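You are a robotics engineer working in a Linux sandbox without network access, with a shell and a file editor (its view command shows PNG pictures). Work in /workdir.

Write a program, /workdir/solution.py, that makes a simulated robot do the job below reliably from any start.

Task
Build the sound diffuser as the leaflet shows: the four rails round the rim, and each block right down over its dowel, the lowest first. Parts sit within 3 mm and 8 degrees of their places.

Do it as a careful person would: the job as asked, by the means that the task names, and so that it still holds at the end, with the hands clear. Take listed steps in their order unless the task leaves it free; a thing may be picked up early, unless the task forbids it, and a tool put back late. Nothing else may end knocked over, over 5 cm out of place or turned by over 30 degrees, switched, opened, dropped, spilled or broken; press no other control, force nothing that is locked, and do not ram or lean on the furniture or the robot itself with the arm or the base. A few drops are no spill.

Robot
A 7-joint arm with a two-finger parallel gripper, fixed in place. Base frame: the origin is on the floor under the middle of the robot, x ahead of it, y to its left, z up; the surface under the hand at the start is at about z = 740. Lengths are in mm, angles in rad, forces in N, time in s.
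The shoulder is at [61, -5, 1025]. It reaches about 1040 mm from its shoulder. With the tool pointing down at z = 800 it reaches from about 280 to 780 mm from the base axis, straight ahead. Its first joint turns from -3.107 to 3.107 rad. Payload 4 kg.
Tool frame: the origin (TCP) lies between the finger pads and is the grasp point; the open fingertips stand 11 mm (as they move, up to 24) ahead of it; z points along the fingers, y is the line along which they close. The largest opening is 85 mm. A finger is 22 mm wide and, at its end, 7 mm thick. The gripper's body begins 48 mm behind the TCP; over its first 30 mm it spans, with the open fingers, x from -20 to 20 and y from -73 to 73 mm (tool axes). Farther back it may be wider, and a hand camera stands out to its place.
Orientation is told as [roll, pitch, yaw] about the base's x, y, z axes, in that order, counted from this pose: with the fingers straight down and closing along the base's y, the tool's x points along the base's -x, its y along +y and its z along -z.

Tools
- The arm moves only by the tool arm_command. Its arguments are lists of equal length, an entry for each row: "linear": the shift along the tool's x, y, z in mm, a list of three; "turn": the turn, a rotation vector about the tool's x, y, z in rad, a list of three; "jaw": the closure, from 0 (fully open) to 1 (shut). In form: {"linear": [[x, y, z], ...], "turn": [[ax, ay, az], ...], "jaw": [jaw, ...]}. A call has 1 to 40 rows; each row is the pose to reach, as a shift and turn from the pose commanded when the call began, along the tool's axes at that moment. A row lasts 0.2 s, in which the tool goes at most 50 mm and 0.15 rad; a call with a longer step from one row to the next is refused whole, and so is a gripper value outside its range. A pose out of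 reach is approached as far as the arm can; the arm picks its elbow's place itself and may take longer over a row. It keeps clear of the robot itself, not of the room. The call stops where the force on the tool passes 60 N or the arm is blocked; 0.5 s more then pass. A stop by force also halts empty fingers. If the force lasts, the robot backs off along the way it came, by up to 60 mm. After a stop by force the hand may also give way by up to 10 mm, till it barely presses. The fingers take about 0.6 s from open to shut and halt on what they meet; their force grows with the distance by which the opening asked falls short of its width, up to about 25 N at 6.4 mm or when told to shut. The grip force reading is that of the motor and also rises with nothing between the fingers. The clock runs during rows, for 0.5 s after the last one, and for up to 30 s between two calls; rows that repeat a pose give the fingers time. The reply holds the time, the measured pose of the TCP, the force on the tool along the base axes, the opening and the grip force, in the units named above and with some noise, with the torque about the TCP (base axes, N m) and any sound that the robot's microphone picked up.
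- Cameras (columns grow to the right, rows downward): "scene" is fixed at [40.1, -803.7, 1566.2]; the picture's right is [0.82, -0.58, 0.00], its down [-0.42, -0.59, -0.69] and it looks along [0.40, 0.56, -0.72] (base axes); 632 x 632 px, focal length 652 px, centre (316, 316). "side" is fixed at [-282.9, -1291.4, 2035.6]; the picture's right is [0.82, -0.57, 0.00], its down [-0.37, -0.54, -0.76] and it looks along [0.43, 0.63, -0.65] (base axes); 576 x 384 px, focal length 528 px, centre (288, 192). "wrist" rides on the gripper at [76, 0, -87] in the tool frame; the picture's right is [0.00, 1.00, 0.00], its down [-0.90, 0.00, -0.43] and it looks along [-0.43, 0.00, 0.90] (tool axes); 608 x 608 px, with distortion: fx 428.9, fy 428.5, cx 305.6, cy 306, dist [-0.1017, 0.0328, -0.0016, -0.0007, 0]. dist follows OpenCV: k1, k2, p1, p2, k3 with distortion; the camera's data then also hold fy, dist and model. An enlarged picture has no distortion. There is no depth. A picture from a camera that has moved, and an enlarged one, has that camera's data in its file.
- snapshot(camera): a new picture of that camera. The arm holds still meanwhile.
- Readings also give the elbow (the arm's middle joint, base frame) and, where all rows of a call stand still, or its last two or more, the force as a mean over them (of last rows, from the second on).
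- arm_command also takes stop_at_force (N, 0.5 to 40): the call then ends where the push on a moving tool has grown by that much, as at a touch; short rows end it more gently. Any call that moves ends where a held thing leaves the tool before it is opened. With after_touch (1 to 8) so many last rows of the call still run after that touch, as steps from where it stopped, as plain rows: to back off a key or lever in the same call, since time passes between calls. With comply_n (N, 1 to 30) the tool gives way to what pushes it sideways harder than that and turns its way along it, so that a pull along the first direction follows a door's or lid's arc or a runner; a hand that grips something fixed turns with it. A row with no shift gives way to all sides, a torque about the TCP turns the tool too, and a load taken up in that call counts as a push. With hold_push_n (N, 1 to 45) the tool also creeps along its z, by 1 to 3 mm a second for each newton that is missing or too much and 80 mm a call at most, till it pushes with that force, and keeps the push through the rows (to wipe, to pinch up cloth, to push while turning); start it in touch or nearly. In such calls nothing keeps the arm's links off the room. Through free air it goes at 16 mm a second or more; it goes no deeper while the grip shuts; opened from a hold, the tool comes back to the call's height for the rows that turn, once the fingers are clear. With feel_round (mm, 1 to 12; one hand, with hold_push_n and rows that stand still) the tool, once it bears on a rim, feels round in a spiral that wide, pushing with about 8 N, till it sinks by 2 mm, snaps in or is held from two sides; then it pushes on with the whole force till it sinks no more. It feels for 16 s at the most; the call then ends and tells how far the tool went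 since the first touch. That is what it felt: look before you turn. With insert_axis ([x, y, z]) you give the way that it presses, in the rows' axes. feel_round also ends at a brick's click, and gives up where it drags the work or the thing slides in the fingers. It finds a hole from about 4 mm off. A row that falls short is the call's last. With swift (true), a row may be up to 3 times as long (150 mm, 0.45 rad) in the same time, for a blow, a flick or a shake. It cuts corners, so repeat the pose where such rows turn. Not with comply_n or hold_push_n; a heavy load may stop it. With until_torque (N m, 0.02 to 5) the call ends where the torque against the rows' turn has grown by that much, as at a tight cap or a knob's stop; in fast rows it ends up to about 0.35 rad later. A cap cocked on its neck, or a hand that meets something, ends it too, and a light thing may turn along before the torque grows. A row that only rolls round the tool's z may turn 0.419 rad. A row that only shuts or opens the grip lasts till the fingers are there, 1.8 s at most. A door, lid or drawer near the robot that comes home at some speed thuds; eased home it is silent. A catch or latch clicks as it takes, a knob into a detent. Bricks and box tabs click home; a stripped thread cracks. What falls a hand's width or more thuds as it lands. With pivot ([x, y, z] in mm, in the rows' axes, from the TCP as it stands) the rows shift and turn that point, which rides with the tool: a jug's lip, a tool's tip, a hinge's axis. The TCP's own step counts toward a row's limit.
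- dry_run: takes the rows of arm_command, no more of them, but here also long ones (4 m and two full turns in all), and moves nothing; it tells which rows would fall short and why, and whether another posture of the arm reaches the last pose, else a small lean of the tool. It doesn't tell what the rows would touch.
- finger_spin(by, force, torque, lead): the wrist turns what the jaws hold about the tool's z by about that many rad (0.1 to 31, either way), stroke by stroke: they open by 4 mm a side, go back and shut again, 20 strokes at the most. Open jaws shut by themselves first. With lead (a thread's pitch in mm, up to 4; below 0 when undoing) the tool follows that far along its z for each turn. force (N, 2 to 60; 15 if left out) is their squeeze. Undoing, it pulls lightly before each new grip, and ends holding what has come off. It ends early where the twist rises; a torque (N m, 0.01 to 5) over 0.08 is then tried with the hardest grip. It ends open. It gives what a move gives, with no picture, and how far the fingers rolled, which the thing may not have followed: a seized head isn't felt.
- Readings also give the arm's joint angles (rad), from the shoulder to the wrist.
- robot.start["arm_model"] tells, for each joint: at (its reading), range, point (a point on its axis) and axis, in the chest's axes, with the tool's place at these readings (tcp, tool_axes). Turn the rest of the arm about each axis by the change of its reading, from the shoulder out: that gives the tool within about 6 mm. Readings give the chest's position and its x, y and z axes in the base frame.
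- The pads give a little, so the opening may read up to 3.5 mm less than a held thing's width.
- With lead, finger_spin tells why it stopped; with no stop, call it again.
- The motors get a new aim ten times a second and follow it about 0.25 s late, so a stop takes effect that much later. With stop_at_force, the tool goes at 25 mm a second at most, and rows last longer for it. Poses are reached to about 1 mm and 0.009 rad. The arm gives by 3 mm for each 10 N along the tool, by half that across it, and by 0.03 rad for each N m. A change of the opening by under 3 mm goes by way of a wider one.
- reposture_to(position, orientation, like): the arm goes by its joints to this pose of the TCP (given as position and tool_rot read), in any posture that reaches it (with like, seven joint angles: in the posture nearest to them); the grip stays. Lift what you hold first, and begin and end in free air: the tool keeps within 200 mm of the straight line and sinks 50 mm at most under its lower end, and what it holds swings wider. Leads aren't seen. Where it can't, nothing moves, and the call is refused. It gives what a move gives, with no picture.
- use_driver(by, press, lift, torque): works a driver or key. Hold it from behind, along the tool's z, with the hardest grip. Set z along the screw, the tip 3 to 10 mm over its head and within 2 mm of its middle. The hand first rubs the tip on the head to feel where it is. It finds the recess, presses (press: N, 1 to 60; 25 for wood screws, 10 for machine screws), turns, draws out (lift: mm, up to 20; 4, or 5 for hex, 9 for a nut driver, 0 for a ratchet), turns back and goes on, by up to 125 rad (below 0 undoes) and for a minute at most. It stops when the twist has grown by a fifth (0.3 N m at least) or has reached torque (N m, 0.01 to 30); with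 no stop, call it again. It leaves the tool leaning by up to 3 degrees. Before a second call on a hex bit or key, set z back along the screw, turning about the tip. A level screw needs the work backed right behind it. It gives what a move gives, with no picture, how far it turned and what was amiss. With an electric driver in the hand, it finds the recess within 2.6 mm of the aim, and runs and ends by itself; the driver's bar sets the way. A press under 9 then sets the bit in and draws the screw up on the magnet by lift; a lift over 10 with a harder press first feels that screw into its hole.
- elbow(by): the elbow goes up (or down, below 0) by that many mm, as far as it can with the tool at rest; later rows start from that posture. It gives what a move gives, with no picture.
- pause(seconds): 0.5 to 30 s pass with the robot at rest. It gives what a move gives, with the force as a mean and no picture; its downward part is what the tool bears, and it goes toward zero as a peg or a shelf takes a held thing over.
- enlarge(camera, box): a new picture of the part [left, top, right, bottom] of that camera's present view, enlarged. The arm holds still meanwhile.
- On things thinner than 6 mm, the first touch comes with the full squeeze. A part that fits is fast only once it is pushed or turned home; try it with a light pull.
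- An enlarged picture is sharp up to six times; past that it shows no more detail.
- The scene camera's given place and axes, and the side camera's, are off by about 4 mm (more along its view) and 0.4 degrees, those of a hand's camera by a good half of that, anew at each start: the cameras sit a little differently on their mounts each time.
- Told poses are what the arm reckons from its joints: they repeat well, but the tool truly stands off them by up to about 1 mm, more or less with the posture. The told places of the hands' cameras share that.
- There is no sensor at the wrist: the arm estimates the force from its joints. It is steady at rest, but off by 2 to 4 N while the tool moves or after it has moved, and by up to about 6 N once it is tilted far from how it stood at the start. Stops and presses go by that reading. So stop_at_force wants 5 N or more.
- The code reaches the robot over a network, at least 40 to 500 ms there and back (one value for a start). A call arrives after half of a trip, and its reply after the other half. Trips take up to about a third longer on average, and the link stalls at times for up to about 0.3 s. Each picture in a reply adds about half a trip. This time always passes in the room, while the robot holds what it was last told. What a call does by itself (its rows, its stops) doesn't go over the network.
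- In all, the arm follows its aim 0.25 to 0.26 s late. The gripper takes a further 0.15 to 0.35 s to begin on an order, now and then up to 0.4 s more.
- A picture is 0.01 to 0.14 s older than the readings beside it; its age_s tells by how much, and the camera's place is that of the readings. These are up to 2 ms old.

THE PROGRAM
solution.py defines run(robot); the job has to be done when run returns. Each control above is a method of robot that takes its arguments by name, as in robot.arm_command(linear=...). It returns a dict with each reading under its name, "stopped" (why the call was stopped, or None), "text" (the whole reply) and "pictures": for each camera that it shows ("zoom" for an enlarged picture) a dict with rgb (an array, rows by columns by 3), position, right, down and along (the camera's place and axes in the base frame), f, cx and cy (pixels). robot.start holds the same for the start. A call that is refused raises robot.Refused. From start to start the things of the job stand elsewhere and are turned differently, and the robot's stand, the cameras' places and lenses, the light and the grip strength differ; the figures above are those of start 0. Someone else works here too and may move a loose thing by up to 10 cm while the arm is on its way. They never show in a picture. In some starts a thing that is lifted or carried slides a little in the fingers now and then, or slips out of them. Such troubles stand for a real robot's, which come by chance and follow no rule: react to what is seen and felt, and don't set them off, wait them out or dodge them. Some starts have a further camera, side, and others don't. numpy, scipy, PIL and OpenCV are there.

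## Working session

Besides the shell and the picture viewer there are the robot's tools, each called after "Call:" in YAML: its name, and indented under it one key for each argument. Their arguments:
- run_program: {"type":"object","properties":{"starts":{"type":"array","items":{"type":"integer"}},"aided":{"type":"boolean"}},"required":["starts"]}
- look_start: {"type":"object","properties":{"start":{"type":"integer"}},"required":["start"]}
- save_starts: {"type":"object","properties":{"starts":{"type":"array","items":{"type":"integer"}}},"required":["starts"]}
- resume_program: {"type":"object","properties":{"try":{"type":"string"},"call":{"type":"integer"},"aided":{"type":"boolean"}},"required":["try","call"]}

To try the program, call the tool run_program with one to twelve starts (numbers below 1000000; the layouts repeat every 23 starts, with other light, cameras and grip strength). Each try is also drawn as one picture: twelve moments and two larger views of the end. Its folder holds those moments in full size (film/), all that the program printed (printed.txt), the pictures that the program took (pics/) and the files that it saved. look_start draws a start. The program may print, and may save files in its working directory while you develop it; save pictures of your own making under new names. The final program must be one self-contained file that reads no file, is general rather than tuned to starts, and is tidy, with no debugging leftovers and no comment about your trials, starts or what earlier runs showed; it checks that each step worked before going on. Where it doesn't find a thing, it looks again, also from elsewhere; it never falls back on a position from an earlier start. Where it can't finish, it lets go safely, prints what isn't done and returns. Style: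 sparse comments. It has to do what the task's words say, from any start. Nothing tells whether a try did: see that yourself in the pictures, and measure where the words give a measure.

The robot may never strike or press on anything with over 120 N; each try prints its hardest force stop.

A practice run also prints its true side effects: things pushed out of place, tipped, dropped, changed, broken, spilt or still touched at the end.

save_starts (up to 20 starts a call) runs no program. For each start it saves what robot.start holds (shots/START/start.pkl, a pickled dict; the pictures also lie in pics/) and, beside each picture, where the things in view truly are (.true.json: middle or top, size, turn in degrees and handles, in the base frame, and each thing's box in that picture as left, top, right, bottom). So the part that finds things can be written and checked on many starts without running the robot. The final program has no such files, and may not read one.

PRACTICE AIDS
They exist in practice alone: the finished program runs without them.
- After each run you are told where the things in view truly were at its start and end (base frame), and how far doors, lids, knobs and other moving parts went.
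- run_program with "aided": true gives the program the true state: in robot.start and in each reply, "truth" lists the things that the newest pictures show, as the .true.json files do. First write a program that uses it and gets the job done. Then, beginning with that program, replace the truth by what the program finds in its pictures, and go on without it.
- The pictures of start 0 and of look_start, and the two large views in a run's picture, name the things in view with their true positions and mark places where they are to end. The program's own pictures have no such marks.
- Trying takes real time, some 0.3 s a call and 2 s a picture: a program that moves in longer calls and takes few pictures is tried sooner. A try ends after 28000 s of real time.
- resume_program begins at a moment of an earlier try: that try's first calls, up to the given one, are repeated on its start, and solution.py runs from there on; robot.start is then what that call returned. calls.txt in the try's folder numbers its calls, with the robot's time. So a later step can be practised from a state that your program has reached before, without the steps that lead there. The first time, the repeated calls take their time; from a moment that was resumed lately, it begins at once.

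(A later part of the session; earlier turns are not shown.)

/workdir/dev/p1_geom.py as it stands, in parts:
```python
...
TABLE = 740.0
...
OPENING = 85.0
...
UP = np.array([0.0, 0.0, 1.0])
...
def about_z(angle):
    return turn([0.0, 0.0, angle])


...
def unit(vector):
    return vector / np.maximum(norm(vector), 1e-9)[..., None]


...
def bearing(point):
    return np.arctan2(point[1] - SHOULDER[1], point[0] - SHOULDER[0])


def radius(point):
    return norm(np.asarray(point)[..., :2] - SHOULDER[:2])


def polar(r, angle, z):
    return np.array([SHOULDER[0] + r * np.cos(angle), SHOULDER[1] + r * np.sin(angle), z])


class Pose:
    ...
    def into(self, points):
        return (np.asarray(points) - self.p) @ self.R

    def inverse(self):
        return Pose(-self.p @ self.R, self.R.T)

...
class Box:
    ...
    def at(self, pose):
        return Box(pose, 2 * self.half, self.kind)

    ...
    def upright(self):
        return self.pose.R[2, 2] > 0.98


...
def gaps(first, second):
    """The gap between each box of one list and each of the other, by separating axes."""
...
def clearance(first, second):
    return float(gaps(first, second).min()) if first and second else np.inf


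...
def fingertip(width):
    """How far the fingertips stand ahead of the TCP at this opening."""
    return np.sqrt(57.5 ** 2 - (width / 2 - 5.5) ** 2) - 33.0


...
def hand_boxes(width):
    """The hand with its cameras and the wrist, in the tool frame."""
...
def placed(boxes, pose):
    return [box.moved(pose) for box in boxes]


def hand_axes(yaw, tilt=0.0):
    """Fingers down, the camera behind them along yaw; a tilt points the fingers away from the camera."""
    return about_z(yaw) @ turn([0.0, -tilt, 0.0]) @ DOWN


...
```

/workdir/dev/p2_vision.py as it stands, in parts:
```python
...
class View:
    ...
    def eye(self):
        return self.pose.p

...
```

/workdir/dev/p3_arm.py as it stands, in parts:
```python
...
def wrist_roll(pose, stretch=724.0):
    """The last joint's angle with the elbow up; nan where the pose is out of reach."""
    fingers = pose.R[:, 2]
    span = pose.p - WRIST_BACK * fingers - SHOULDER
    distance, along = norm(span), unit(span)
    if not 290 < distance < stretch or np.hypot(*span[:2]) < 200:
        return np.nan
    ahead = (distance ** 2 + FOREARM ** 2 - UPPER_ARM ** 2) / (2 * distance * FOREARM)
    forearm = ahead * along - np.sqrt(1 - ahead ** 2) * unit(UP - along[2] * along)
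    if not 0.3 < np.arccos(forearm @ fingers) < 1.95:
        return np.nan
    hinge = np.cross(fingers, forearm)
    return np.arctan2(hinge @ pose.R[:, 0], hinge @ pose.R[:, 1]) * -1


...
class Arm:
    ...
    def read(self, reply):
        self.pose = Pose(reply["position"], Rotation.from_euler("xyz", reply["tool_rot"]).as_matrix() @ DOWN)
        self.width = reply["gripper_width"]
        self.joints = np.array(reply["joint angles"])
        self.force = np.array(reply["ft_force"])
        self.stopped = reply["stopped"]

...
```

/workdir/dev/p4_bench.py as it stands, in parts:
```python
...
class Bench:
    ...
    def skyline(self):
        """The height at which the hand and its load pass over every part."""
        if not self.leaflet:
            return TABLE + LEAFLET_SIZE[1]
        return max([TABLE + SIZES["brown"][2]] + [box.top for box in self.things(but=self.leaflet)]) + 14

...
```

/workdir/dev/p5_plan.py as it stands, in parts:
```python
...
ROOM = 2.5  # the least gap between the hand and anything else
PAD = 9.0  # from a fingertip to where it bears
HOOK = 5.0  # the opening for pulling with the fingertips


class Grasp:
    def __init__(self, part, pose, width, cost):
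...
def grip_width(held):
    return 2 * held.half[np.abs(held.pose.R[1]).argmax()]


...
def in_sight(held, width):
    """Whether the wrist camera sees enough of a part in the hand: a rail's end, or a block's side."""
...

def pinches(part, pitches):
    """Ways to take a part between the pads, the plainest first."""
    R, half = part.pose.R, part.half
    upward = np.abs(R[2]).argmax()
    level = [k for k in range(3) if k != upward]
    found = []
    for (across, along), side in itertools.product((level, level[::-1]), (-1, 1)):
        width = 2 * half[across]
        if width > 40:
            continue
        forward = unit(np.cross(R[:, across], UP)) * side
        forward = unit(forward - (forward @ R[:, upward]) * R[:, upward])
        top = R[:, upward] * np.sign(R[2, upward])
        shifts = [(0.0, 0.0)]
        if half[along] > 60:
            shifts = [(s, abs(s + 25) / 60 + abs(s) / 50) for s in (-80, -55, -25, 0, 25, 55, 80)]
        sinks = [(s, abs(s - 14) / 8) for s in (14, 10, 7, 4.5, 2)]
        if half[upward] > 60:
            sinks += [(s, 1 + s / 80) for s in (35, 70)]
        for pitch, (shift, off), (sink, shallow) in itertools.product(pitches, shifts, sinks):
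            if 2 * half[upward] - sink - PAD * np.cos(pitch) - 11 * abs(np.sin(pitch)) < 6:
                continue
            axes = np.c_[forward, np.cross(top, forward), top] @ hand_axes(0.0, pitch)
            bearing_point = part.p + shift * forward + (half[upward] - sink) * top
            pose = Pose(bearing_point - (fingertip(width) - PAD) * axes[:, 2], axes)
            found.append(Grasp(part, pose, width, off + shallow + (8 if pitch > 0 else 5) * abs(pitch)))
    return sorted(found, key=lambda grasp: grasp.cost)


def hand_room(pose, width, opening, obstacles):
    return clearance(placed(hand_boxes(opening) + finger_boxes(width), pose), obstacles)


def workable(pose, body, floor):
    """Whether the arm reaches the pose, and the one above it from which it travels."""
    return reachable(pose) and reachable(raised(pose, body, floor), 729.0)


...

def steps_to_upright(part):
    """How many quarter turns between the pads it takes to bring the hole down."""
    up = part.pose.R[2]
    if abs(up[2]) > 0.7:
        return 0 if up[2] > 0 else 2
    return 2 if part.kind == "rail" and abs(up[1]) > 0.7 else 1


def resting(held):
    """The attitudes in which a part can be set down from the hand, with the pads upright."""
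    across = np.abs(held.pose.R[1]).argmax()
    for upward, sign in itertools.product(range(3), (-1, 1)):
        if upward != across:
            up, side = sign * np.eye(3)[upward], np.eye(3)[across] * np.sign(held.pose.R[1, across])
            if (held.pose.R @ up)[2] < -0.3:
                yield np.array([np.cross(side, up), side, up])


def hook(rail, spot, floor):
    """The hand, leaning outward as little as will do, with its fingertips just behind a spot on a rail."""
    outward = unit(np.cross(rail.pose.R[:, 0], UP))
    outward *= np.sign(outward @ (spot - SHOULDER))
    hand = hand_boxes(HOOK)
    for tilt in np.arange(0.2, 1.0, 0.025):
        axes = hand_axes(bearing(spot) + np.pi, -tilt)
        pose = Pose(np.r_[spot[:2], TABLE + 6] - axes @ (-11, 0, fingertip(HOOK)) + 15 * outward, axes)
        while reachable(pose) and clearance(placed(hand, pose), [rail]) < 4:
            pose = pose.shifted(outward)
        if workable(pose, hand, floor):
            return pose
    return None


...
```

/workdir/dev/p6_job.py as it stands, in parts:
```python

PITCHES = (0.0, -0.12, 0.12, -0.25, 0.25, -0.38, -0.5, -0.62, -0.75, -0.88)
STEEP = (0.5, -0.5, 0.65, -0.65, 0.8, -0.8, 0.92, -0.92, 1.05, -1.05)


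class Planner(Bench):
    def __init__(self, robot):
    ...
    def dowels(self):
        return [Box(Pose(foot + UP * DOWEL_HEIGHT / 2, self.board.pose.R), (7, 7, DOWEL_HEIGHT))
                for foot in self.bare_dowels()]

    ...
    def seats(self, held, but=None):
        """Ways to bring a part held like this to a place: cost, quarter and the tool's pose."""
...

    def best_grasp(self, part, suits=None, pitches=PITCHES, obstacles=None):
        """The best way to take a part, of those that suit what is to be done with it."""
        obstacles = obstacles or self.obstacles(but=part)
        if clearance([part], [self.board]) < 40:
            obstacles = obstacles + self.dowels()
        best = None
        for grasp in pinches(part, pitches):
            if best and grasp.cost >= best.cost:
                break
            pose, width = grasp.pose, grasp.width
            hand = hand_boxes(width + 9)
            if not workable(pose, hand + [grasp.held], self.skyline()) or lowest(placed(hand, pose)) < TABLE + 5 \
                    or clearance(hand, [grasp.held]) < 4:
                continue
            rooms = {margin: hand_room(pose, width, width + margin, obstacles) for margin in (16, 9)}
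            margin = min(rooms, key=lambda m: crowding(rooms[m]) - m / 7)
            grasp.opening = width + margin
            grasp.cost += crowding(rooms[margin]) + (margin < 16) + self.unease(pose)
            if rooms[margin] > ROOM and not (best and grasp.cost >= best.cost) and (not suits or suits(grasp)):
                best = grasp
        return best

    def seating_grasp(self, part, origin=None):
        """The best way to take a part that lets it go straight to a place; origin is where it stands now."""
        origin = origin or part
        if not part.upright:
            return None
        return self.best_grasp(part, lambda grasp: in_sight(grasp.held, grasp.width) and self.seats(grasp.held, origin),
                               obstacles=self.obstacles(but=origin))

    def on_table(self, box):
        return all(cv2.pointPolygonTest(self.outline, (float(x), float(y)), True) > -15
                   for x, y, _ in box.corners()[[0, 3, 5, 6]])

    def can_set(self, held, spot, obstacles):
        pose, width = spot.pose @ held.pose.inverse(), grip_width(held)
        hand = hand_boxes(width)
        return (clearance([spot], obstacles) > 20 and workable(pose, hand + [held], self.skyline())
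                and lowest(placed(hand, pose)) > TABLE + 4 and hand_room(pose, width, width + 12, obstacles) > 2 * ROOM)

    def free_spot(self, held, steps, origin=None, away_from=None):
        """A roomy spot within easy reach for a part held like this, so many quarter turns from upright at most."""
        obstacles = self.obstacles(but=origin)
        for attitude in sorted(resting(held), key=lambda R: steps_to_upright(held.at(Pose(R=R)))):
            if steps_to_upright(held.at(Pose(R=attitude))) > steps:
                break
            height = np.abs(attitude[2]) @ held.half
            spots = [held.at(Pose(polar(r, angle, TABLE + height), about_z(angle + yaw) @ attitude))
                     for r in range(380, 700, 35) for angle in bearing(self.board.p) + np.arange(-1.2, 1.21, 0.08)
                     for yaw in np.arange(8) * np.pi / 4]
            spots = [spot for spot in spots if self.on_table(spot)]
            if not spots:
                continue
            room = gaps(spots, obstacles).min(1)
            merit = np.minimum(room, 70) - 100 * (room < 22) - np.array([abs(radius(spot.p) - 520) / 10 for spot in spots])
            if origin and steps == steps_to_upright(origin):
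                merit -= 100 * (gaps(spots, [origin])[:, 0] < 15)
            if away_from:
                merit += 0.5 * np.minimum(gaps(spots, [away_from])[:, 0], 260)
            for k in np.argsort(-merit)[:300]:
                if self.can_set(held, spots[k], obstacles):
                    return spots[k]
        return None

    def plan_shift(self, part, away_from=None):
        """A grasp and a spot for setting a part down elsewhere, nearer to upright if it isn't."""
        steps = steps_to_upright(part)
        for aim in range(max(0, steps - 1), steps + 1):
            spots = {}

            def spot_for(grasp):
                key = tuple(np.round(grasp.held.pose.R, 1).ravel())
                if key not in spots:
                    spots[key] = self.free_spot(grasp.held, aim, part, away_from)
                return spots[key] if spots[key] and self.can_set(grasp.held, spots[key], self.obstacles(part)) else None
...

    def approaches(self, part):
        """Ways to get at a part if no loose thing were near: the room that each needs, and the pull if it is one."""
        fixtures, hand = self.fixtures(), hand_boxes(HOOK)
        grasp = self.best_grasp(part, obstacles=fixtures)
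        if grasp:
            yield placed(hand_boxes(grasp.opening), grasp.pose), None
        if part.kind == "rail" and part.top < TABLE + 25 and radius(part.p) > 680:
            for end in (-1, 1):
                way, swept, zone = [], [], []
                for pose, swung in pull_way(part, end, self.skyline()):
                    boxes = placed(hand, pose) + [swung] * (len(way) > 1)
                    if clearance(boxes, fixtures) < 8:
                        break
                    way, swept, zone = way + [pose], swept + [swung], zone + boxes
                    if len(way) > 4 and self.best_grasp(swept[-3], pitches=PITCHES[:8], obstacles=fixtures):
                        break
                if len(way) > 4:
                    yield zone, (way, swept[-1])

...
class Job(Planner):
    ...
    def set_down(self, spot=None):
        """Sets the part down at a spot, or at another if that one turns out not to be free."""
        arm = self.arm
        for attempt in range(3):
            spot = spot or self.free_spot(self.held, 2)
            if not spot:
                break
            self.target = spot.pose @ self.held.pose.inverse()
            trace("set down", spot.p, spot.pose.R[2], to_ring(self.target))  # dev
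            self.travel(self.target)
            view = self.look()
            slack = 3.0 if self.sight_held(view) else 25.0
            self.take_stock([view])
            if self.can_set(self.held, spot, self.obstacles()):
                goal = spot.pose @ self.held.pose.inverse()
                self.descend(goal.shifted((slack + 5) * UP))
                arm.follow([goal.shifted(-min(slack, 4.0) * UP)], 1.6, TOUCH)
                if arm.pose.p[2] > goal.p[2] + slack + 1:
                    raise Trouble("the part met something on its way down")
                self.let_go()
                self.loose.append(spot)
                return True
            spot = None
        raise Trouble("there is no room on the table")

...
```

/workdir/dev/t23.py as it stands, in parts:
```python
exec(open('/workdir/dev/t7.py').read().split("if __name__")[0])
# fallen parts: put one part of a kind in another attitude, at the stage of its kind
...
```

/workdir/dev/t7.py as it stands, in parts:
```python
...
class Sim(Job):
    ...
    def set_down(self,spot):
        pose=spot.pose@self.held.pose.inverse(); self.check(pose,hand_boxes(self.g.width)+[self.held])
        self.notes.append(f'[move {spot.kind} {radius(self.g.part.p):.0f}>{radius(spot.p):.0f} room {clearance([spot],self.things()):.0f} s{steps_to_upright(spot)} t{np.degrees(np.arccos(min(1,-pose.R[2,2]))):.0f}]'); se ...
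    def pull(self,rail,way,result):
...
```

```bash
cd /workdir; python3 - <<'E'
p='dev/p5_plan.py'; s=open(p).read()
a=s.index('def pinches(part, pitches):'); b=s.index('def hand_room(')
s=s[:a]+'''def turns_left(kind, up):
    """How many quarter turns between the pads bring the hole down; up is told in the part's own axes."""
    if abs(up[2]) > 0.7:
        return 0 if up[2] > 0 else 2
    return 2 if kind == "rail" and abs(up[1]) > 0.7 else 1


def sides(part):
    """The frames in which the pads can straddle a part (x forward, y across, z up), each with its half sizes."""
    R = part.pose.R
    upward = np.abs(R[2]).argmax()
    top = R[:, upward] * np.sign(R[2, upward])
    for across, sign in itertools.product(range(3), (-1, 1)):
        if across != upward and part.half[across] < 20:
            axes = np.c_[np.cross(sign * R[:, across], top), sign * R[:, across], top]
            yield Pose(part.p, axes), np.abs(axes.T @ R) @ part.half


def deepest(height, pitch):
    """How far under a part's top the pads may bear while the fingertips stay clear of the table."""
    return height - 6 - PAD * np.cos(pitch) - 11 * abs(np.sin(pitch))


def pinch(part, frame, half, pitch, shift, sink, cost):
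    axes, width = hand_axes(0.0, pitch), 2 * half[1]
    pose = Pose((shift, 0.0, half[2] - sink) - (fingertip(width) - PAD) * axes[:, 2], axes)
    return Grasp(part, frame @ pose, width, cost)


def pinches(part, pitches=PITCHES):
    """Ways to take a part between the pads and keep it the same way up."""
    for frame, half in sides(part):
        shifts = (-80, -55, -25, 0, 25, 55, 80) if half[0] > 60 else (0,)
        for pitch, shift, sink in itertools.product(pitches, shifts, (14, 10, 7, 4.5, 2)):
            if sink <= deepest(2 * half[2], pitch):
                cost = (8 if pitch > 0 else 5) * abs(pitch) + (14 - sink) / 8
                yield pinch(part, frame, half, pitch, shift, sink, cost + (half[0] > 60) * (abs(shift + 25) / 60 + abs(shift) / 50))


def turning_pinches(part):
    """Ways to take a part from aslant so that, set down with the opposite slant, it is a turn nearer to upright."""
    turns = turns_left(part.kind, part.pose.R[2])
    for (frame, half), pitch in itertools.product(sides(part), STEEP):
        new_top = -np.sign(pitch) * frame.R[:, 0]
        if turns_left(part.kind, new_top @ part.pose.R) >= turns:
            continue
        for depth in (60, 35, 14) if max(half) > 40 else (14,):
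            sink, inset = (min(depth if size > 40 else 14, deepest(2 * size, slant))
                           for size, slant in ((half[2], pitch), (half[0], np.pi / 2 - abs(pitch))))
            grasp = pinch(part, frame, half, pitch, np.sign(pitch) * (inset - half[0]), sink,
                          4 * abs(abs(pitch) - np.pi / 4) + 20 / depth)
            corners = np.vstack([box.corners() for box in placed(hand_boxes(grasp.width), grasp.pose)])
            if ((corners - part.p) @ new_top).min() + half[0] > 5:
                yield grasp


'''+s[b:]
a=s.index('def steps_to_upright(part):'); b=s.index('def resting(held):')
s=s[:a]+s[b:]
a=s.index('def resting(held):'); b=s.index('def hook(')
s=s[:a]+'''def resting(held):
    """The attitudes in which a part can be set down from the hand, the most nearly upright first."""
    across = np.abs(held.pose.R[1]).argmax()
    side = np.eye(3)[across] * np.sign(held.pose.R[1, across])
    hand = held.pose.into(np.vstack([box.corners() for box in hand_boxes(grip_width(held))]))
    ups = [up for up in np.vstack([np.eye(3), -np.eye(3)])
           if not up[across] and (held.pose.R @ up)[2] < -0.3 and (hand @ up).min() + np.abs(up) @ held.half > 1]
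    return [np.array([np.cross(side, up), side, up]) for up in sorted(ups, key=lambda up: turns_left(held.kind, up))]


'''+s[b:]
s=s.replace('''HOOK = 5.0  # the opening for pulling with the fingertips
''','''HOOK = 5.0  # the opening for pulling with the fingertips
PITCHES = (0.0, -0.12, 0.12, -0.25, 0.25, -0.38, -0.5, -0.62, -0.75, -0.88)
STEEP = (0.55, -0.55, 0.67, -0.67, 0.79, -0.79, 0.9, -0.9, 1.02, -1.02)
''')
open(p,'w').write(s)

p='dev/p6_job.py'; s=open(p).read()
s=s.replace('''PITCHES = (0.0, -0.12, 0.12, -0.25, 0.25, -0.38, -0.5, -0.62, -0.75, -0.88)
STEEP = (0.5, -0.5, 0.65, -0.65, 0.8, -0.8, 0.92, -0.92, 1.05, -1.05)


''','')
a=s.index('    def best_grasp('); b=s.index('            if best and grasp.cost >= best.cost:')
s=s[:a]+'''    def best_grasp(self, grasps, obstacles, suits=None):
        """The best of the ways to take a part, of those that suit what is to be done with it."""
        grasps = sorted(grasps, key=lambda grasp: grasp.cost)
        if grasps and clearance([grasps[0].part], [self.board]) < 40:
            obstacles = obstacles + self.dowels()
        best = None
        for grasp in grasps:
'''+s[b:]
s=s.replace('''        origin = origin or part
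        if not part.upright:
            return None
        return self.best_grasp(part, lambda grasp: in_sight(grasp.held, grasp.width) and self.seats(grasp.held, origin),
                               obstacles=self.obstacles(but=origin))
''','''        origin = origin or part
        return self.best_grasp(pinches(part) if part.upright else [], self.obstacles(but=origin),
                               lambda grasp: in_sight(grasp.held, grasp.width) and self.seats(grasp.held, origin))
''')
a=s.index('    def can_set('); b=s.index('    def approaches(')
s=s[:a]+'''    def can_set(self, held, spot, obstacles):
        pose, width = spot.pose @ held.pose.inverse(), grip_width(held)
        return (workable(pose, hand_boxes(width) + [held], self.skyline()) and clearance([spot], obstacles) > 20
                and hand_room(pose, width, width + 12, obstacles) > 2 * ROOM)

    def free_spot(self, held, attitude, origin=None, away_from=None):
        """A roomy spot within easy reach for a part held like this, where it can be turned on if need be."""
        obstacles = self.obstacles(but=origin)
        height = np.abs(attitude[2]) @ held.half
        spots = [held.at(Pose(polar(r, angle, TABLE + height), about_z(angle + yaw) @ attitude))
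                 for r in range(380, 700, 35) for angle in bearing(self.board.p) + np.arange(-1.2, 1.21, 0.08)
                 for yaw in np.arange(8) * np.pi / 4]
        spots = [spot for spot in spots if self.on_table(spot)]
        room = gaps(spots, obstacles).min(1)
        merit = np.minimum(room, 70) - 100 * (room < 22) - np.array([abs(radius(spot.p) - 520) / 10 for spot in spots])
        if origin and origin.upright:
            merit -= 100 * (gaps(spots, [origin])[:, 0] < 15)
        if away_from:
            merit += 0.5 * np.minimum(gaps(spots, [away_from])[:, 0], 260)
        usable = (spots[k] for k in np.argsort(-merit)[:600] if self.can_set(held, spots[k], obstacles))
        usable = list(itertools.islice(usable, 60)) if turns_left(held.kind, attitude[2]) else usable
        for spot in usable:
            if spot.upright or self.best_grasp(turning_pinches(spot), obstacles):
                return spot
        return None

    def plan_shift(self, part, away_from=None):
        """A grasp and a spot for setting a part down elsewhere, nearer to upright if it isn't."""
        obstacles, spots = self.obstacles(but=part), {}

        def spot_for(grasp):
            key = tuple(np.round(grasp.held.pose.R, 1).ravel())
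            if key not in spots:
                spots[key] = self.free_spot(grasp.held, resting(grasp.held)[0], part, away_from)
            return spots[key] if spots[key] and self.can_set(grasp.held, spots[key], obstacles) else None

        grasp = self.best_grasp(turning_pinches(part), obstacles, spot_for) or \\
            self.best_grasp(pinches(part), obstacles, spot_for)
        return grasp and (grasp, spot_for(grasp))

'''+s[b:]
s=s.replace("grasp = self.best_grasp(part, obstacles=fixtures)","grasp = self.best_grasp(pinches(part), fixtures)")
s=s.replace("self.best_grasp(swept[-3], pitches=PITCHES[:8], obstacles=fixtures)","self.best_grasp(pinches(swept[-3], PITCHES[:8]), fixtures)")
s=s.replace('''            spot = spot or self.free_spot(self.held, 2)
''','''            spot = spot or next(filter(None, (self.free_spot(self.held, R) for R in resting(self.held))), None)
''')
open(p,'w').write(s)
p='dev/t7.py'; s=open(p).read()
s=s.replace("steps_to_upright(spot)","turns_left(spot.kind,spot.pose.R[2])")
open(p,'w').write(s)
E
grep -n "steps_to_upright" dev/p*.py; (timeout 400 python3 dev/t23.py 1 0 3 > /tmp/a.txt 2>&1 &  timeout 400 python3 dev/t23.py 2 7 12 > /tmp/b.txt 2>&1; wait); cut -c1-420 /tmp/a.txt /tmp/b.txt
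```

```text
0 rail side room 32 2 r45/19/c0.4 [move rail 703>520 room 86 s1 t45] r45/20/c0.4 [move rail 520>625 room 83 s0 t45]
0 rail over room 10 2 r45/-20/c0.4 [move rail 545>520 room 86 s1 t45] r45/20/c0.4 [move rail 520>625 room 83 s0 t45]
0 white lying room 15 1 [move white 588>520 room 96 s1 t0] w45/3/c1.6 [move white 520>520 room 94 s0 t45]
0 white over room 11 3 [move orange 422>520 room 73 s0 t0] [move white 408>520 room 78 s2 t0] w45/3/c1.4 [move white 520>520 room 119 s1 t45] w45/3/c2.5 [move white 520>520 room 78 s0 t45]
0 orange lying room 14 2 [move brown 627>520 room 123 s0 t0] [move orange 678>520 room 97 s1 t0] o45/-6/c1.4 [move orange 520>520 room 93 s0 t45]
0 orange over room 21 1 o45/6/c1.4 [move orange 664>520 room 89 s1 t45] o45/-6/c1.4 [move orange 520>520 room 118 s0 t45]
0 teal lying room 16 1 [move brown 599>520 room 123 s0 t0] [move teal 609>520 room 71 s1 t0] t45/-14/c1.4 [move teal 520>520 room 181 s0 t45]
0 teal over room 155 2 t45/14/c1.4 [move teal 641>520 room 72 s1 t45] t32/18/c5.0 [move teal 520>520 room 123 s0 t58]
0 brown lying room 34 1 [move brown 401>520 room 131 s1 t0] b45/9/c0.4 [move brown 520>520 room 118 s0 t45]
0 brown over room 6 1 b45/8/c0.6 [move brown 508>520 room 131 s1 t45] b45/9/c0.4 [move brown 520>520 room 118 s0 t45]
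3 rail side room 7 1 r45/-19/c0.4 [move rail 565>520 room 75 s1 t45] r45/20/c0.4 [move rail 520>625 room 88 s0 t45]
3 rail over room 14 1 r45/-20/c0.4 [move rail 583>520 room 77 s1 t45] r45/20/c0.4 [move rail 520>625 room 88 s0 t45]
3 white lying room 21 0 w45/-3/c1.4 [move white 647>520 room 70 s0 t45]
3 white over room 79 1 w45/3/c1.4 [move white 559>555 room 107 s1 t45] w45/3/c1.5 NOROUTE[555.29  -0.65 884.24   1.54  -0.79   0.03][506.76   0.6  770.32   0.     0.    -0.78] [move white 555>520 room 70 s0 t45] NOROUTE[506.76   0.6  770.32   0.     0.    -0.78][520.     0.6  769.34   3.14   0.     0.  ]
3 orange lying room 3 1 TROUBLE no orange part can be taken
3 orange over room 60 1 o45/6/c1.4 [move orange 422>520 room 137 s1 t45] o45/-6/c1.4 [move orange 520>520 room 104 s0 t45]
3 teal lying room 28 0 t32/18/c2.7 [move teal 513>520 room 213 s0 t58]
3 teal over room 190 1 t45/14/c1.4 [move teal 513>520 room 129 s1 t45] t45/14/c1.6 [move teal 520>520 room 144 s0 t45]
3 brown lying room 162 0 b45/9/c0.4 [move brown 514>520 room 128 s0 t45]
3 brown over room 36 1 b45/9/c0.4 NOROUTE[704.13   0.17 923.09   2.67  -0.36  -0.7 ][519.91   0.28 770.32   0.     0.    -0.78] [move brown 716>520 room 119 s1 t45] b32/10/c1.3 NOROUTE[519.91   0.28 770.32   0.     0.    -0.78][517.49   0.28 772.22   3.14  -0.     0.55] [move brown 520>520 room 129 s0 t58]
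7 rail side room 7 2 r38/42/c1.6 [move rail 694>520 room 164 s1 t52] r45/20/c0.4 [move rail 520>555 room 84 s0 t45]
7 rail over room 3 3 [move rail 566>555 room 84 s2 t0] r45/-20/c0.4 [move rail 555>520 room 144 s1 t45] r45/20/c0.4 [move rail 520>555 room 84 s0 t45]
7 white lying room 51 1 [move white 395>520 room 121 s1 t0] w45/-3/c1.4 [move white 520>520 room 90 s0 t45]
7 white over room 75 1 w45/-3/c1.4 [move white 623>520 room 121 s1 t45] w38/-4/c1.9 [move white 520>520 room 90 s0 t52]
7 orange lying room 44 2 o29/-1/c2.7 [move orange 420>520 room 113 s1 t29] o45/-6/c1.4 [move orange 520>520 room 79 s0 t45]
7 orange over room 156 1 o45/6/c1.4 [move orange 617>520 room 130 s1 t45] o38/7/c2.0 [move orange 520>520 room 79 s0 t52]
7 teal lying room 92 1 [move teal 683>520 room 172 s1 t0] t45/-14/c1.4 [move teal 520>520 room 185 s0 t45]
7 teal over room 44 1 t45/14/c1.4 [move teal 548>520 room 165 s1 t45] t45/14/c1.6 [move teal 520>520 room 182 s0 t45]
7 brown lying room 53 0 b45/9/c0.4 [move brown 402>520 room 209 s0 t45]
7 brown over room 63 2 b45/-9/c0.4 [move brown 385>520 room 180 s1 t45] b45/9/c0.4 [move brown 520>520 room 209 s0 t45]
12 rail side room 59 1 r32/27/c1.4 [move rail 680>520 room 75 s1 t58] r45/20/c0.4 [move rail 520>590 room 75 s0 t45]
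12 rail over room 25 2 [move rail 490>590 room 75 s2 t0] r45/-20/c0.4 [move rail 590>520 room 77 s1 t45] r45/20/c0.4 [move rail 520>590 room 75 s0 t45]
12 white lying room 14 1 [move white 415>520 room 70 s1 t0] w38/-4/c1.9 [move white 520>520 room 70 s0 t52]
12 white over room 55 2 w45/3/c1.4 [move white 571>555 room 80 s1 t45] w32/-5/c2.4 [move white 555>520 room 70 s0 t58]
12 orange lying room 46 1 [move orange 397>555 room 80 s1 t0] o32/-8/c2.4 [move orange 555>520 room 70 s0 t58]
12 orange over room 6 3 o22/-9/c6.3 [move orange 662>520 room 70 s2 t22] o45/6/c1.4 [move orange 520>555 room 80 s1 t45] o32/-8/c2.4 [move orange 555>520 room 70 s0 t58]
12 teal lying room 36 0 t45/-14/c1.4 [move teal 388>520 room 135 s0 t45]
12 teal over room 139 1 t45/-14/c1.4 [move teal 666>520 room 128 s1 t45] t38/-17/c1.9 [move teal 520>520 room 135 s0 t52]
12 brown lying room 23 1 b32/10/c1.3 [move brown 661>520 room 145 s0 t58]
12 brown over room 28 2 b45/-9/c0.4 [move brown 421>520 room 112 s1 t45] b45/-9/c0.5 [move brown 520>520 room 138 s0 t45]
```

```bash
cd /workdir; python3 - <<'E'
p='dev/p3_arm.py'; s=open(p).read()
s=s.replace('''    if not 0.3 < np.arccos(forearm @ fingers) < 1.95:
        return np.nan
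    hinge = np.cross(fingers, forearm)
''','''    hinge = unit(np.cross(fingers, forearm))
    if not 0.3 < np.arccos(forearm @ fingers) < 1.95 or hinge @ unit(np.cross(span, UP)) < 0:
        return np.nan
''')
open(p,'w').write(s)
p='dev/p5_plan.py'; s=open(p).read()
s=s.replace("part.half[across] < 20:","part.half[across] < OPENING / 2 - 4:")
s=s.replace('''                cost = (8 if pitch > 0 else 5) * abs(pitch) + (14 - sink) / 8
                yield pinch(part, frame, half, pitch, shift, sink, cost + (half[0] > 60) * (abs(shift + 25) / 60 + abs(shift) / 50))
''','''                cost = (8 if pitch > 0 else 5) * abs(pitch) + (14 - sink) / 8 + 3 * (half[1] > 20)
                cost += abs(shift + 25) / 60 + abs(shift) / 50 if half[0] > 60 else 0
                yield pinch(part, frame, half, pitch, shift, sink, cost)
''')
open(p,'w').write(s)
E
(timeout 500 python3 dev/t7.py 0 1 2 3 4 5 6 7 8 9 10 11 > /tmp/a.txt 2>&1 &  timeout 500 python3 dev/t7.py 12 13 14 15 16 17 18 19 20 21 22 > /tmp/b.txt 2>&1; wait); cut -c1-600 /tmp/a.txt /tmp/b.txt; (timeout 400 python3 dev/t23.py 1 0 3 5 > /tmp/a.txt 2>&1 &  timeout 400 python3 dev/t23.py 2 7 12 9 > /tmp/b.txt 2>&1; wait); grep -h "TROUBLE\|LOOP\|NOROUTE\|Error" /tmp/a.txt /tmp/b.txt | cut -c1-420; wc -l /tmp/a.txt /tmp/b.txt
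```

```text
0 15 r36/-5/c5.0 [move rail 779>625 room 83 s0 t36] b29/-17/c2.5 [move brown 800>520 room 123 s0 t29]
1 11 r36/-5/c5.0 [move rail 884>555 room 76 s0 t36] o0/0/c5.0 b29/-17/c2.5 [move brown 845>520 room 104 s0 t29]
2 11
3 7 r36/60/c7.9 [move rail 882>625 room 88 s0 t36]
4 10 r29/-4/c4.4
5 9 r29/-4/c4.4 b22/-13/c1.9
6 11 r36/-5/c5.0 [PULL 772>742 d54 a-23 tilt16] o22/-6/c2.4
7 11 r36/-5/c5.0 r29/-26/c5.8 [move rail 828>555 room 84 s0 t29] b22/-13/c1.9
8 8 b29/-17/c2.5 [move brown 799>520 room 222 s0 t29]
9 6
10 12 b36/-21/c3.1 [move brown 842>520 room 143 s0 t36]
11 8 r29/-4/c4.4 r7/-79/c6.9
12 30 t22/-9/c2.3 [move teal 760>520 room 70 s0 t22] [PULL 850>832 d46 a18 tilt24] r29/-4/c4.4 [PULL 899>843 d112 a-46 tilt42] r29/44/c6.4 o43/-7/c5.7 [move orange 677>590 room 100 s0 t43] b29/-17/c2.5 [move brown 802>520 room 138 s0 t29]
13 18 [PULL 864>846 d45 a18 tilt27] r36/-5/c8.2 [move rail 846>660 room 78 s0 t36] b29/-17/c2.5 [move brown 780>520 room 104 s0 t29]
14 7 r29/-4/c4.4 [move rail 820>625 room 74 s0 t29] b22/-13/c1.9
15 12 o0/0/c5.1
16 11 [PULL 780>757 d44 a18 tilt16] b22/-13/c1.9
17 8 r29/44/c6.4 r36/40/c7.0 [move rail 842>590 room 80 s0 t36] b22/-13/c1.9
18 11 r29/-4/c4.4 [PULL 781>752 d53 a-23 tilt17] [move brown 660>520 room 128 s0 t0] [move teal 535>485 room 79 s0 t0] b22/-13/c1.9
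19 15 r36/60/c7.9 t22/-9/c1.9 [move teal 773>520 room 228 s0 t22] [PULL 877>860 d47 a18 tilt29] r36/-5/c5.0 [move rail 860>520 room 67 s0 t36]
20 7 b22/-13/c1.9
21 9 r14/-52/c4.8
22 8
  30 /tmp/a.txt
  30 /tmp/b.txt
  60 total
```

```bash
cd /workdir/dev; cat p2_vision.py | sed -n 1,340p
```

```text
# ---------------------------------------------------------------- pictures


class View:
    """A picture with its camera. mount corrects the told place of the camera, in the camera's axes."""

    def __init__(self, picture, mount=Pose(), width=None, known=(), grey=None):
        self.told = Pose(picture["position"], Rotation.from_matrix(
            np.array([picture["right"], picture["down"], picture["along"]]).T).as_matrix())
        self.pose = self.told @ mount
        self.tool = self.told @ CAMERA.inverse()
        self.focal = np.array([picture["f"], picture.get("fy", picture["f"])])
        self.centre = np.array([picture["cx"], picture["cy"]]) - 0.5
        self.dist = np.array(picture.get("dist", np.zeros(5)), float)
        self.blind = [] if width is None else placed(finger_boxes(width), self.tool)
        self.rgb = np.asarray(picture["rgb"])[..., :3].astype(np.float32)
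        self.shape = self.rgb.shape[:2]
        self.free = self.mask_behind(self.blind, 1.0) < 0.5
        logs = np.log(cv2.GaussianBlur(self.rgb, (0, 0), 1.0) + 3)
        bare = (self.free & ~self.outline(known, 10.0))[::4, ::4]
        self.grey = self.neutral(logs[::4, ::4][bare]) if grey is None or bare.mean() > 0.08 else grey
        logs -= self.grey
        self.red, self.yellow = logs[..., 0] - logs[..., 1], logs[..., 1] - logs[..., 2]
        self.light = logs[..., 1]
        self.maps = {}

    @staticmethod
    def neutral(pixels):
        """The table's colour, as logarithms."""
        tint = -np.diff(pixels, axis=1)
        middle = np.zeros(2)
        keep = np.ones(len(pixels), bool)
        for limit in (0.28, 0.12):
            near = (norm(tint - middle) < limit) & (pixels[:, 1] > np.log(40))
            if near.sum() > 50:
                keep, middle = near, np.median(tint[near], axis=0)
        level = np.percentile(pixels[keep, 1], 60)
        return np.float32([level + middle[0], level, level - middle[1]])

    @property
    def eye(self):
        return self.pose.p

    def project(self, points, pose=None):
        local = (pose or self.pose).into(points)
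        xy = local[..., :2] / np.maximum(local[..., 2:], 1.0)
        if self.dist.any():
            k1, k2, p1, p2, _ = self.dist
            x, y = xy[..., 0], xy[..., 1]
            r2 = np.minimum(x * x + y * y, 3.0)
            gain = 1 + k1 * r2 + k2 * r2 * r2
            xy = np.stack([x * gain + 2 * p1 * x * y + p2 * (r2 + 2 * x * x),
                           y * gain + p1 * (r2 + 2 * y * y) + 2 * p2 * x * y], axis=-1)
        return np.clip(xy * self.focal + self.centre, -2e4, 2e4)

    def rays(self, pixels):
        xy = (np.asarray(pixels, float) - self.centre) / self.focal
        xy = cv2.undistortPoints(xy.reshape(-1, 1, 2), np.eye(3), self.dist).reshape(-1, 2)
        return np.c_[xy, np.ones(len(xy))] @ self.pose.R.T

    def on_level(self, pixels, z):
        rays = self.rays(pixels)
        return self.eye + rays * ((z - self.eye[2]) / np.minimum(rays[:, 2:], -1e-3))

    def scale(self, point):
        """Pixels to a mm."""
        return self.focal[0] / max(self.pose.into(point)[2], 30.0)

    def inside(self, pixels, margin=2.0):
        return ((pixels > margin) & (pixels < np.array(self.shape[::-1]) - 1 - margin)).all(-1)

    def sees(self, points, boxes=(), grow=0.5):
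        return self.inside(self.project(points)) & ~hidden(points, self.eye, self.blind + list(boxes), grow)

    def mask_behind(self, boxes, grow, cell=4):
        rows, columns = self.shape
        if not boxes:
            return np.zeros(self.shape, np.float32)
        v, u = np.mgrid[(cell - 1) / 2:rows:cell, (cell - 1) / 2:columns:cell]
        far = self.eye + 3000 * self.rays(np.c_[u.ravel(), v.ravel()])
        mask = hidden(far, self.eye, boxes, grow).reshape(u.shape).astype(np.float32)
        return cv2.resize(mask, (columns, rows))

    def outline(self, boxes, grow):
        mask = np.zeros(self.shape, np.uint8)
        for box in boxes:
            corners = box.pose.out(Box.SIGNS * (box.half + grow))
            if self.pose.into(corners)[:, 2].min() > 15:
                steps = np.linspace(0, 1, 5)[:, None, None, None]
                points = (corners[:, None] * steps + corners[None] * (1 - steps)).reshape(-1, 3)
                cv2.fillConvexPoly(mask, cv2.convexHull(np.int32(np.round(self.project(points)))), 1)
        return mask > 0

    def colour(self, kind):
        """How much each pixel looks like a thing of this kind, from 0 to 1."""
        if kind not in self.maps:
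            red, yellow, light = self.red, self.yellow, self.light
            if kind == "teal":
                like = ramp(-red, 0.12, 0.3)
            elif kind == "warm":
                like = np.maximum(ramp(red, 0.28, 0.35), ramp(red, 0.1, 0.2) * ramp(yellow - 1.12 * red, 0.06, -0.04))
            elif kind in ("orange", "brown"):
                glow = (yellow + 0.5 * light - 0.17) * (1 if kind == "orange" else -1)
                like = self.colour("warm") * ramp(glow, -0.16, -0.04)
            elif kind == "rail":
                like = ramp(yellow, 0.16, 0.27) * ramp(red, 0.39, 0.31) * ramp(yellow - 1.2 * red, -0.04, 0.06)
            else:
                like = ramp(np.hypot(red, yellow), 0.26, 0.16)
                like *= ramp(light, 0.04, 0.2) if kind == "white" else ramp(light, -0.2, -0.4)
            self.maps[kind] = like.astype(np.float32)
        return self.maps[kind]


def sample(image, pixels):
    grid = pixels.reshape(len(pixels), -1, 2).astype(np.float32)
    values = cv2.remap(image, grid, None, cv2.INTER_LINEAR, borderMode=cv2.BORDER_REPLICATE)
    return values.reshape(pixels.shape[:-1] + image.shape[2:])


# ---------------------------------------------------------------- fitting edges

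CREASE, RIM, BRIGHT_RIM = 0, 1, 2
BLOOM = 0.3  # pixels by which white spreads over black


def box_marks(box, view):
    """Short pieces of the box's visible edges: middle, half span, a point inside, type and weight."""
    eye = box.pose.into(view.eye)
    scale = view.scale(box.p)
    slant = np.abs(np.abs(eye) - box.half) / norm(eye)
    rows = []
    for a, i, j in ((0, 1, 2), (1, 2, 0), (2, 0, 1)):
        for si, sj in itertools.product((-1, 1), repeat=2):
            sees_i, sees_j = si * eye[i] > box.half[i], sj * eye[j] > box.half[j]
            if not (sees_i or sees_j):
                continue
            length = 2 * box.half[a] * scale * np.sqrt(1 - (eye[a] / norm(eye)) ** 2)
            if length < 7:
                continue
            # A face seen nearly edge on brings two edges too close together to tell apart.
            thin = min(2 * box.half[j] * slant[i] * scale if sees_i else 9,
                       2 * box.half[i] * slant[j] * scale if sees_j else 9)
            if thin < 3 and sees_i and sees_j:
                continue
            count = int(np.clip(length / 9, 1, 4 + box.half[a] / 3))
            span = 0.84 * box.half[a] / count
            corner = np.array([si, sj]) * box.half[[i, j]]
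            bulge = unit(np.ones(2) if sees_i and sees_j else np.abs(corner - eye[[i, j]])[::-1])
            corner -= np.sign(corner) * ROUNDING * (1 - bulge)
            for k in range(count):
                row = np.zeros(11)
                row[[a, i, j]] = (2 * k + 1 - count) * span, *corner
                row[3 + a] = span
                row[6 + a] = row[a]
                row[9:] = (CREASE, 0.25) if sees_i and sees_j else (RIM, 1.0 if thin >= 3 else 0.3)
                rows.append(row)
    rows = np.array(rows).reshape(-1, 11)
    return np.c_[box.pose.out(rows[:, :3]), rows[:, 3:6] @ box.pose.R.T, box.pose.out(rows[:, 6:9]), rows[:, 9:]]


def dowel_marks(feet, view):
    """The same for the outlines of dowels."""
    angles = np.arange(12) * np.pi / 6
    outward = np.tile(np.c_[np.cos(angles), np.sin(angles), 0 * angles], (len(feet), 1))
    feet = np.repeat(feet, len(angles), axis=0)
    along = np.cross(UP, outward)
    sight = unit(feet - view.eye)
    across = unit(np.cross(along, sight))
    across *= np.sign((across * outward).sum(1))[:, None]
    rings = np.array([feet + r * outward + z * UP for r, z in DOWEL_RINGS])
    points = rings[(unit(rings - view.eye) * across).sum(-1).argmax(0), np.arange(len(feet))]
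    ones = np.ones(len(feet))
    return np.c_[points, 0.5 * along, points - 3 * outward, BRIGHT_RIM * ones, ones]


def find_edges(view, marks, reach, kind):
    """For each mark: its outward normal in the picture, the nearest good edge along it and its contrast."""
    points, spans, inside, types = marks[:, :3], marks[:, 3:6], marks[:, 6:9], marks[:, 9]
    line = view.project(points[:, None] + np.linspace(-1, 1, 5)[:, None] * spans[:, None])
    normal = unit((line[:, -1] - line[:, 0]) @ np.array([[0.0, 1.0], [-1.0, 0.0]]))
    normal *= np.where(((line[:, 2] - view.project(inside)) * normal).sum(1) < 0, -1, 1)[:, None]
    offsets = np.arange(-round(2 * reach) - 5, round(2 * reach) + 6) / 2
    grid = line[:, :, None] + offsets[:, None] * normal[:, None, None]
    profile = sample(view.rgb, grid).mean(1)
    slope = 2 * ndimage.gaussian_filter1d(profile, 1.3, axis=1, order=1, mode="nearest")
    steep = np.where((types == BRIGHT_RIM)[:, None], np.maximum(-slope[..., :2].mean(-1), 0),
                     norm(slope) / np.sqrt(3))
    contrast = steep / (ndimage.uniform_filter1d(profile.mean(-1), 9, axis=1) + 15)
    merit = np.sqrt(contrast) * np.exp(-0.5 * (offsets / (0.9 * reach)) ** 2)
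    if kind in ("rail", "orange", "teal", "brown"):
        like = sample(view.colour("warm" if kind in ("orange", "brown") else kind), grid).mean(1)
        within, beyond = np.roll(like, 4, axis=1), np.roll(like, -4, axis=1)
        merit *= np.where((types == RIM)[:, None], 0.15 + within * (1 - 0.6 * beyond),
                          0.15 + np.minimum(within, beyond))
    merit *= (steep >= np.roll(steep, 1, axis=1)) & (steep > np.roll(steep, -1, axis=1))
    best = merit[:, 5:-5].argmax(1) + 5
    rows = np.arange(len(marks))
    before, peak, after = (steep[rows, best + k] for k in (-1, 0, 1))
    offset = offsets[best] + 0.25 * np.clip((after - before) / np.maximum(2 * peak - before - after, 1e-6), -1, 1)
    inner, outer = (profile[rows, best + k].mean(-1) + 5 for k in (-4, 4))
    offset -= BLOOM * (inner - outer) / (inner + outer)
    return normal, line[:, 2] + offset[:, None] * normal, contrast[rows, best] * (merit[rows, best] > 0)


class Edges:
    """The edges that a view shows near some boxes and dowels; trust is the weight of each box."""

    def __init__(self, view, boxes, feet, others, reach, trust=None):
        groups = [(box_marks(box, view), box, 1.0 if trust is None else trust[k]) for k, box in enumerate(boxes)]
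        if len(feet):
            groups.append((dowel_marks(feet, view), None, 1.0))
        found = [np.zeros((0, 10))]
        for marks, box, weight in groups:
            screens = [b for b in list(boxes) + list(others) if b is not box]
            marks = marks[view.sees(marks[:, :3] + marks[:, 3:6], screens) & view.sees(marks[:, :3] - marks[:, 3:6], screens)]
            if len(marks):
                pixels = np.clip(reach * view.scale(marks[:, :3].mean(0)), 2.0, 40.0)
                normal, edge, contrast = find_edges(view, marks, pixels, box.kind if box else None)
                found.append(np.c_[marks[:, :3], normal, edge, contrast, weight * marks[:, 10], marks[:, 9]])
        found = np.vstack(found)
        self.view = view
        self.points, self.normal, self.edge = found[:, :3], found[:, 3:5], found[:, 5:7]
        self.contrast, self.type = found[:, 7], found[:, 9]
        self.weight = found[:, 8] * ramp(self.contrast, 0.008, 0.04)

    def misfit(self, motion=Pose(), camera=None):
        return ((self.view.project(motion.out(self.points), camera) - self.edge) * self.normal).sum(1)

    def agreeing(self, tolerance=0.8):
        """Which marks have an edge within so many mm."""
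        if not len(self.points):
            return np.zeros(0, bool)
        limit = max(1.0, tolerance * self.view.scale(self.points.mean(0)))
        return (np.abs(self.misfit()) < limit) & (self.contrast > 0.012)

    def sharpness(self):
        """The share of the outline that lies on an edge to a fraction of a pixel."""
        rim = self.type != CREASE
        close = np.exp(-0.5 * (self.misfit() / 0.6) ** 2) * (self.contrast > 0.012)
        return float(close[rim].sum() / (rim.sum() + 1))


def solve(misfit, weight, x, sigma, softness):
    """Robust least squares from x, with a prior about zero; parameters of no sigma stay as they are."""
    sigma = np.asarray(sigma, float)
    free = np.flatnonzero(sigma)
    x = x.copy()
    error = misfit(x)
    steps = 1e-3 * np.eye(len(x)) * sigma
    jacobian = np.array([(misfit(x + steps[k]) - error) * 1e3 for k in free]).T.reshape(len(error), len(free))
    prior, z = x[free] / sigma[free], np.zeros(len(free))
    for soft in (3 * softness, 2 * softness, softness, softness, softness):
        w = 4 * weight / (1 + ((error + jacobian @ z) / soft) ** 2) ** 1.5
        normal = jacobian.T @ (w[:, None] * jacobian) + np.eye(len(free))
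        z = -np.linalg.solve(normal, jacobian.T @ (w * error) + prior)
    x[free] += z * sigma[free]
    spread = np.zeros(len(x))
    spread[free] = np.sqrt(np.diag(np.linalg.inv(normal))) * sigma[free]
    return x, spread


def nudge(x):
    return Pose(x[:3], turn(x[3:6]))


def fit(views, boxes, sigma, reaches, others=(), feet=(), frame=None, trust=None):
    """The rigid motion that lays the boxes and dowels on their edges, and how uncertain it is.

    sigma tells how far they may be off along and about the frame's axes; reaches are search widths in mm.
    """
    frame = frame or Pose(boxes[0].p)
    back = frame.inverse()
    x, spread = np.zeros(6), np.array(sigma, float)
    for reach in reaches:
        motion = frame @ nudge(x) @ back
        moved_feet = motion.out(feet) if len(feet) else ()
        found = [Edges(view, placed(boxes, motion), moved_feet, others, reach, trust) for view in views]
        undo = motion.inverse()

        def misfit(y):
            change = frame @ nudge(y) @ back @ undo
            return np.concatenate([edges.misfit(change) for edges in found])

        softness = max(0.6, 0.25 * reach * views[0].scale(frame.p))
        x, spread = solve(misfit, np.concatenate([edges.weight for edges in found]), x, sigma, softness)
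    return frame @ nudge(x) @ back, spread


def face_points(box, eye):
    """Points spread over the faces that look at the eye, their share of the view, and which face upward."""
    local = box.pose.into(eye)
    points, shares, upward = [np.zeros((0, 3))], [np.zeros(0)], [np.zeros(0, bool)]
    for a, i, j in ((0, 1, 2), (1, 2, 0), (2, 0, 1)):
        if abs(local[a]) > box.half[a]:
            u, v = np.meshgrid(*(np.linspace(2.5 - box.half[k], box.half[k] - 2.5, int(3 + box.half[k] / 8))
                                 for k in (i, j)))
            face = np.zeros((u.size, 3))
            face[:, a], face[:, i], face[:, j] = np.sign(local[a]) * box.half[a], u.ravel(), v.ravel()
            points.append(box.pose.out(face))
            shares.append(np.full(u.size, box.half[i] * box.half[j] * (abs(local[a]) - box.half[a]) / u.size))
            upward.append(np.full(u.size, np.sign(local[a]) * box.pose.R[2, a] > 0.6))
    shares = np.concatenate(shares)
    return np.vstack(points), shares / max(shares.sum(), 1e-9), np.concatenate(upward)


def visible(view, box, others=()):
    points, shares, _ = face_points(box, view.eye)
    return float(shares[view.sees(points, others)].sum())


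def likeness(view, box, others=()):
    """How well the colour agrees where the view shows the box."""
    points, shares, upward = face_points(box, view.eye)
    seen = view.sees(points, others)
    if not seen.any():
        return 0.0
    pixels = view.project(points[seen])
    like = sample(view.colour(box.kind), pixels)
    if box.kind == "white":
        like = sample(ramp(np.hypot(view.red, view.yellow), 0.45, 0.25), pixels)
    elif box.kind in ("orange", "brown"):
        warm = sample(view.colour("warm"), pixels)
        like = np.where(upward[seen], 0.5 * (like + warm), warm)
    return float(np.average(like, weights=shares[seen] + 1e-9))


def judge(view, box, others=()):
    """How much of the box the view could show, and how well colour and edges agree with it there."""
    points, shares, _ = face_points(box, view.eye)
    seen = view.sees(points, others)
    if shares[seen].sum() < 0.1:
        return 0.0, 0.0
    edges = Edges(view, [box], (), others, 1.5)
    agreeing = edges.agreeing()
    if box.kind == "white" and len(agreeing):
        level = np.percentile(sample(view.light, view.project(points[seen])), 70)
        beyond = sample(view.light, edges.edge + 4 * edges.normal)
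        agreeing &= ((edges.type == CREASE) | (beyond < level - 0.12)) & (level > -0.25)
```

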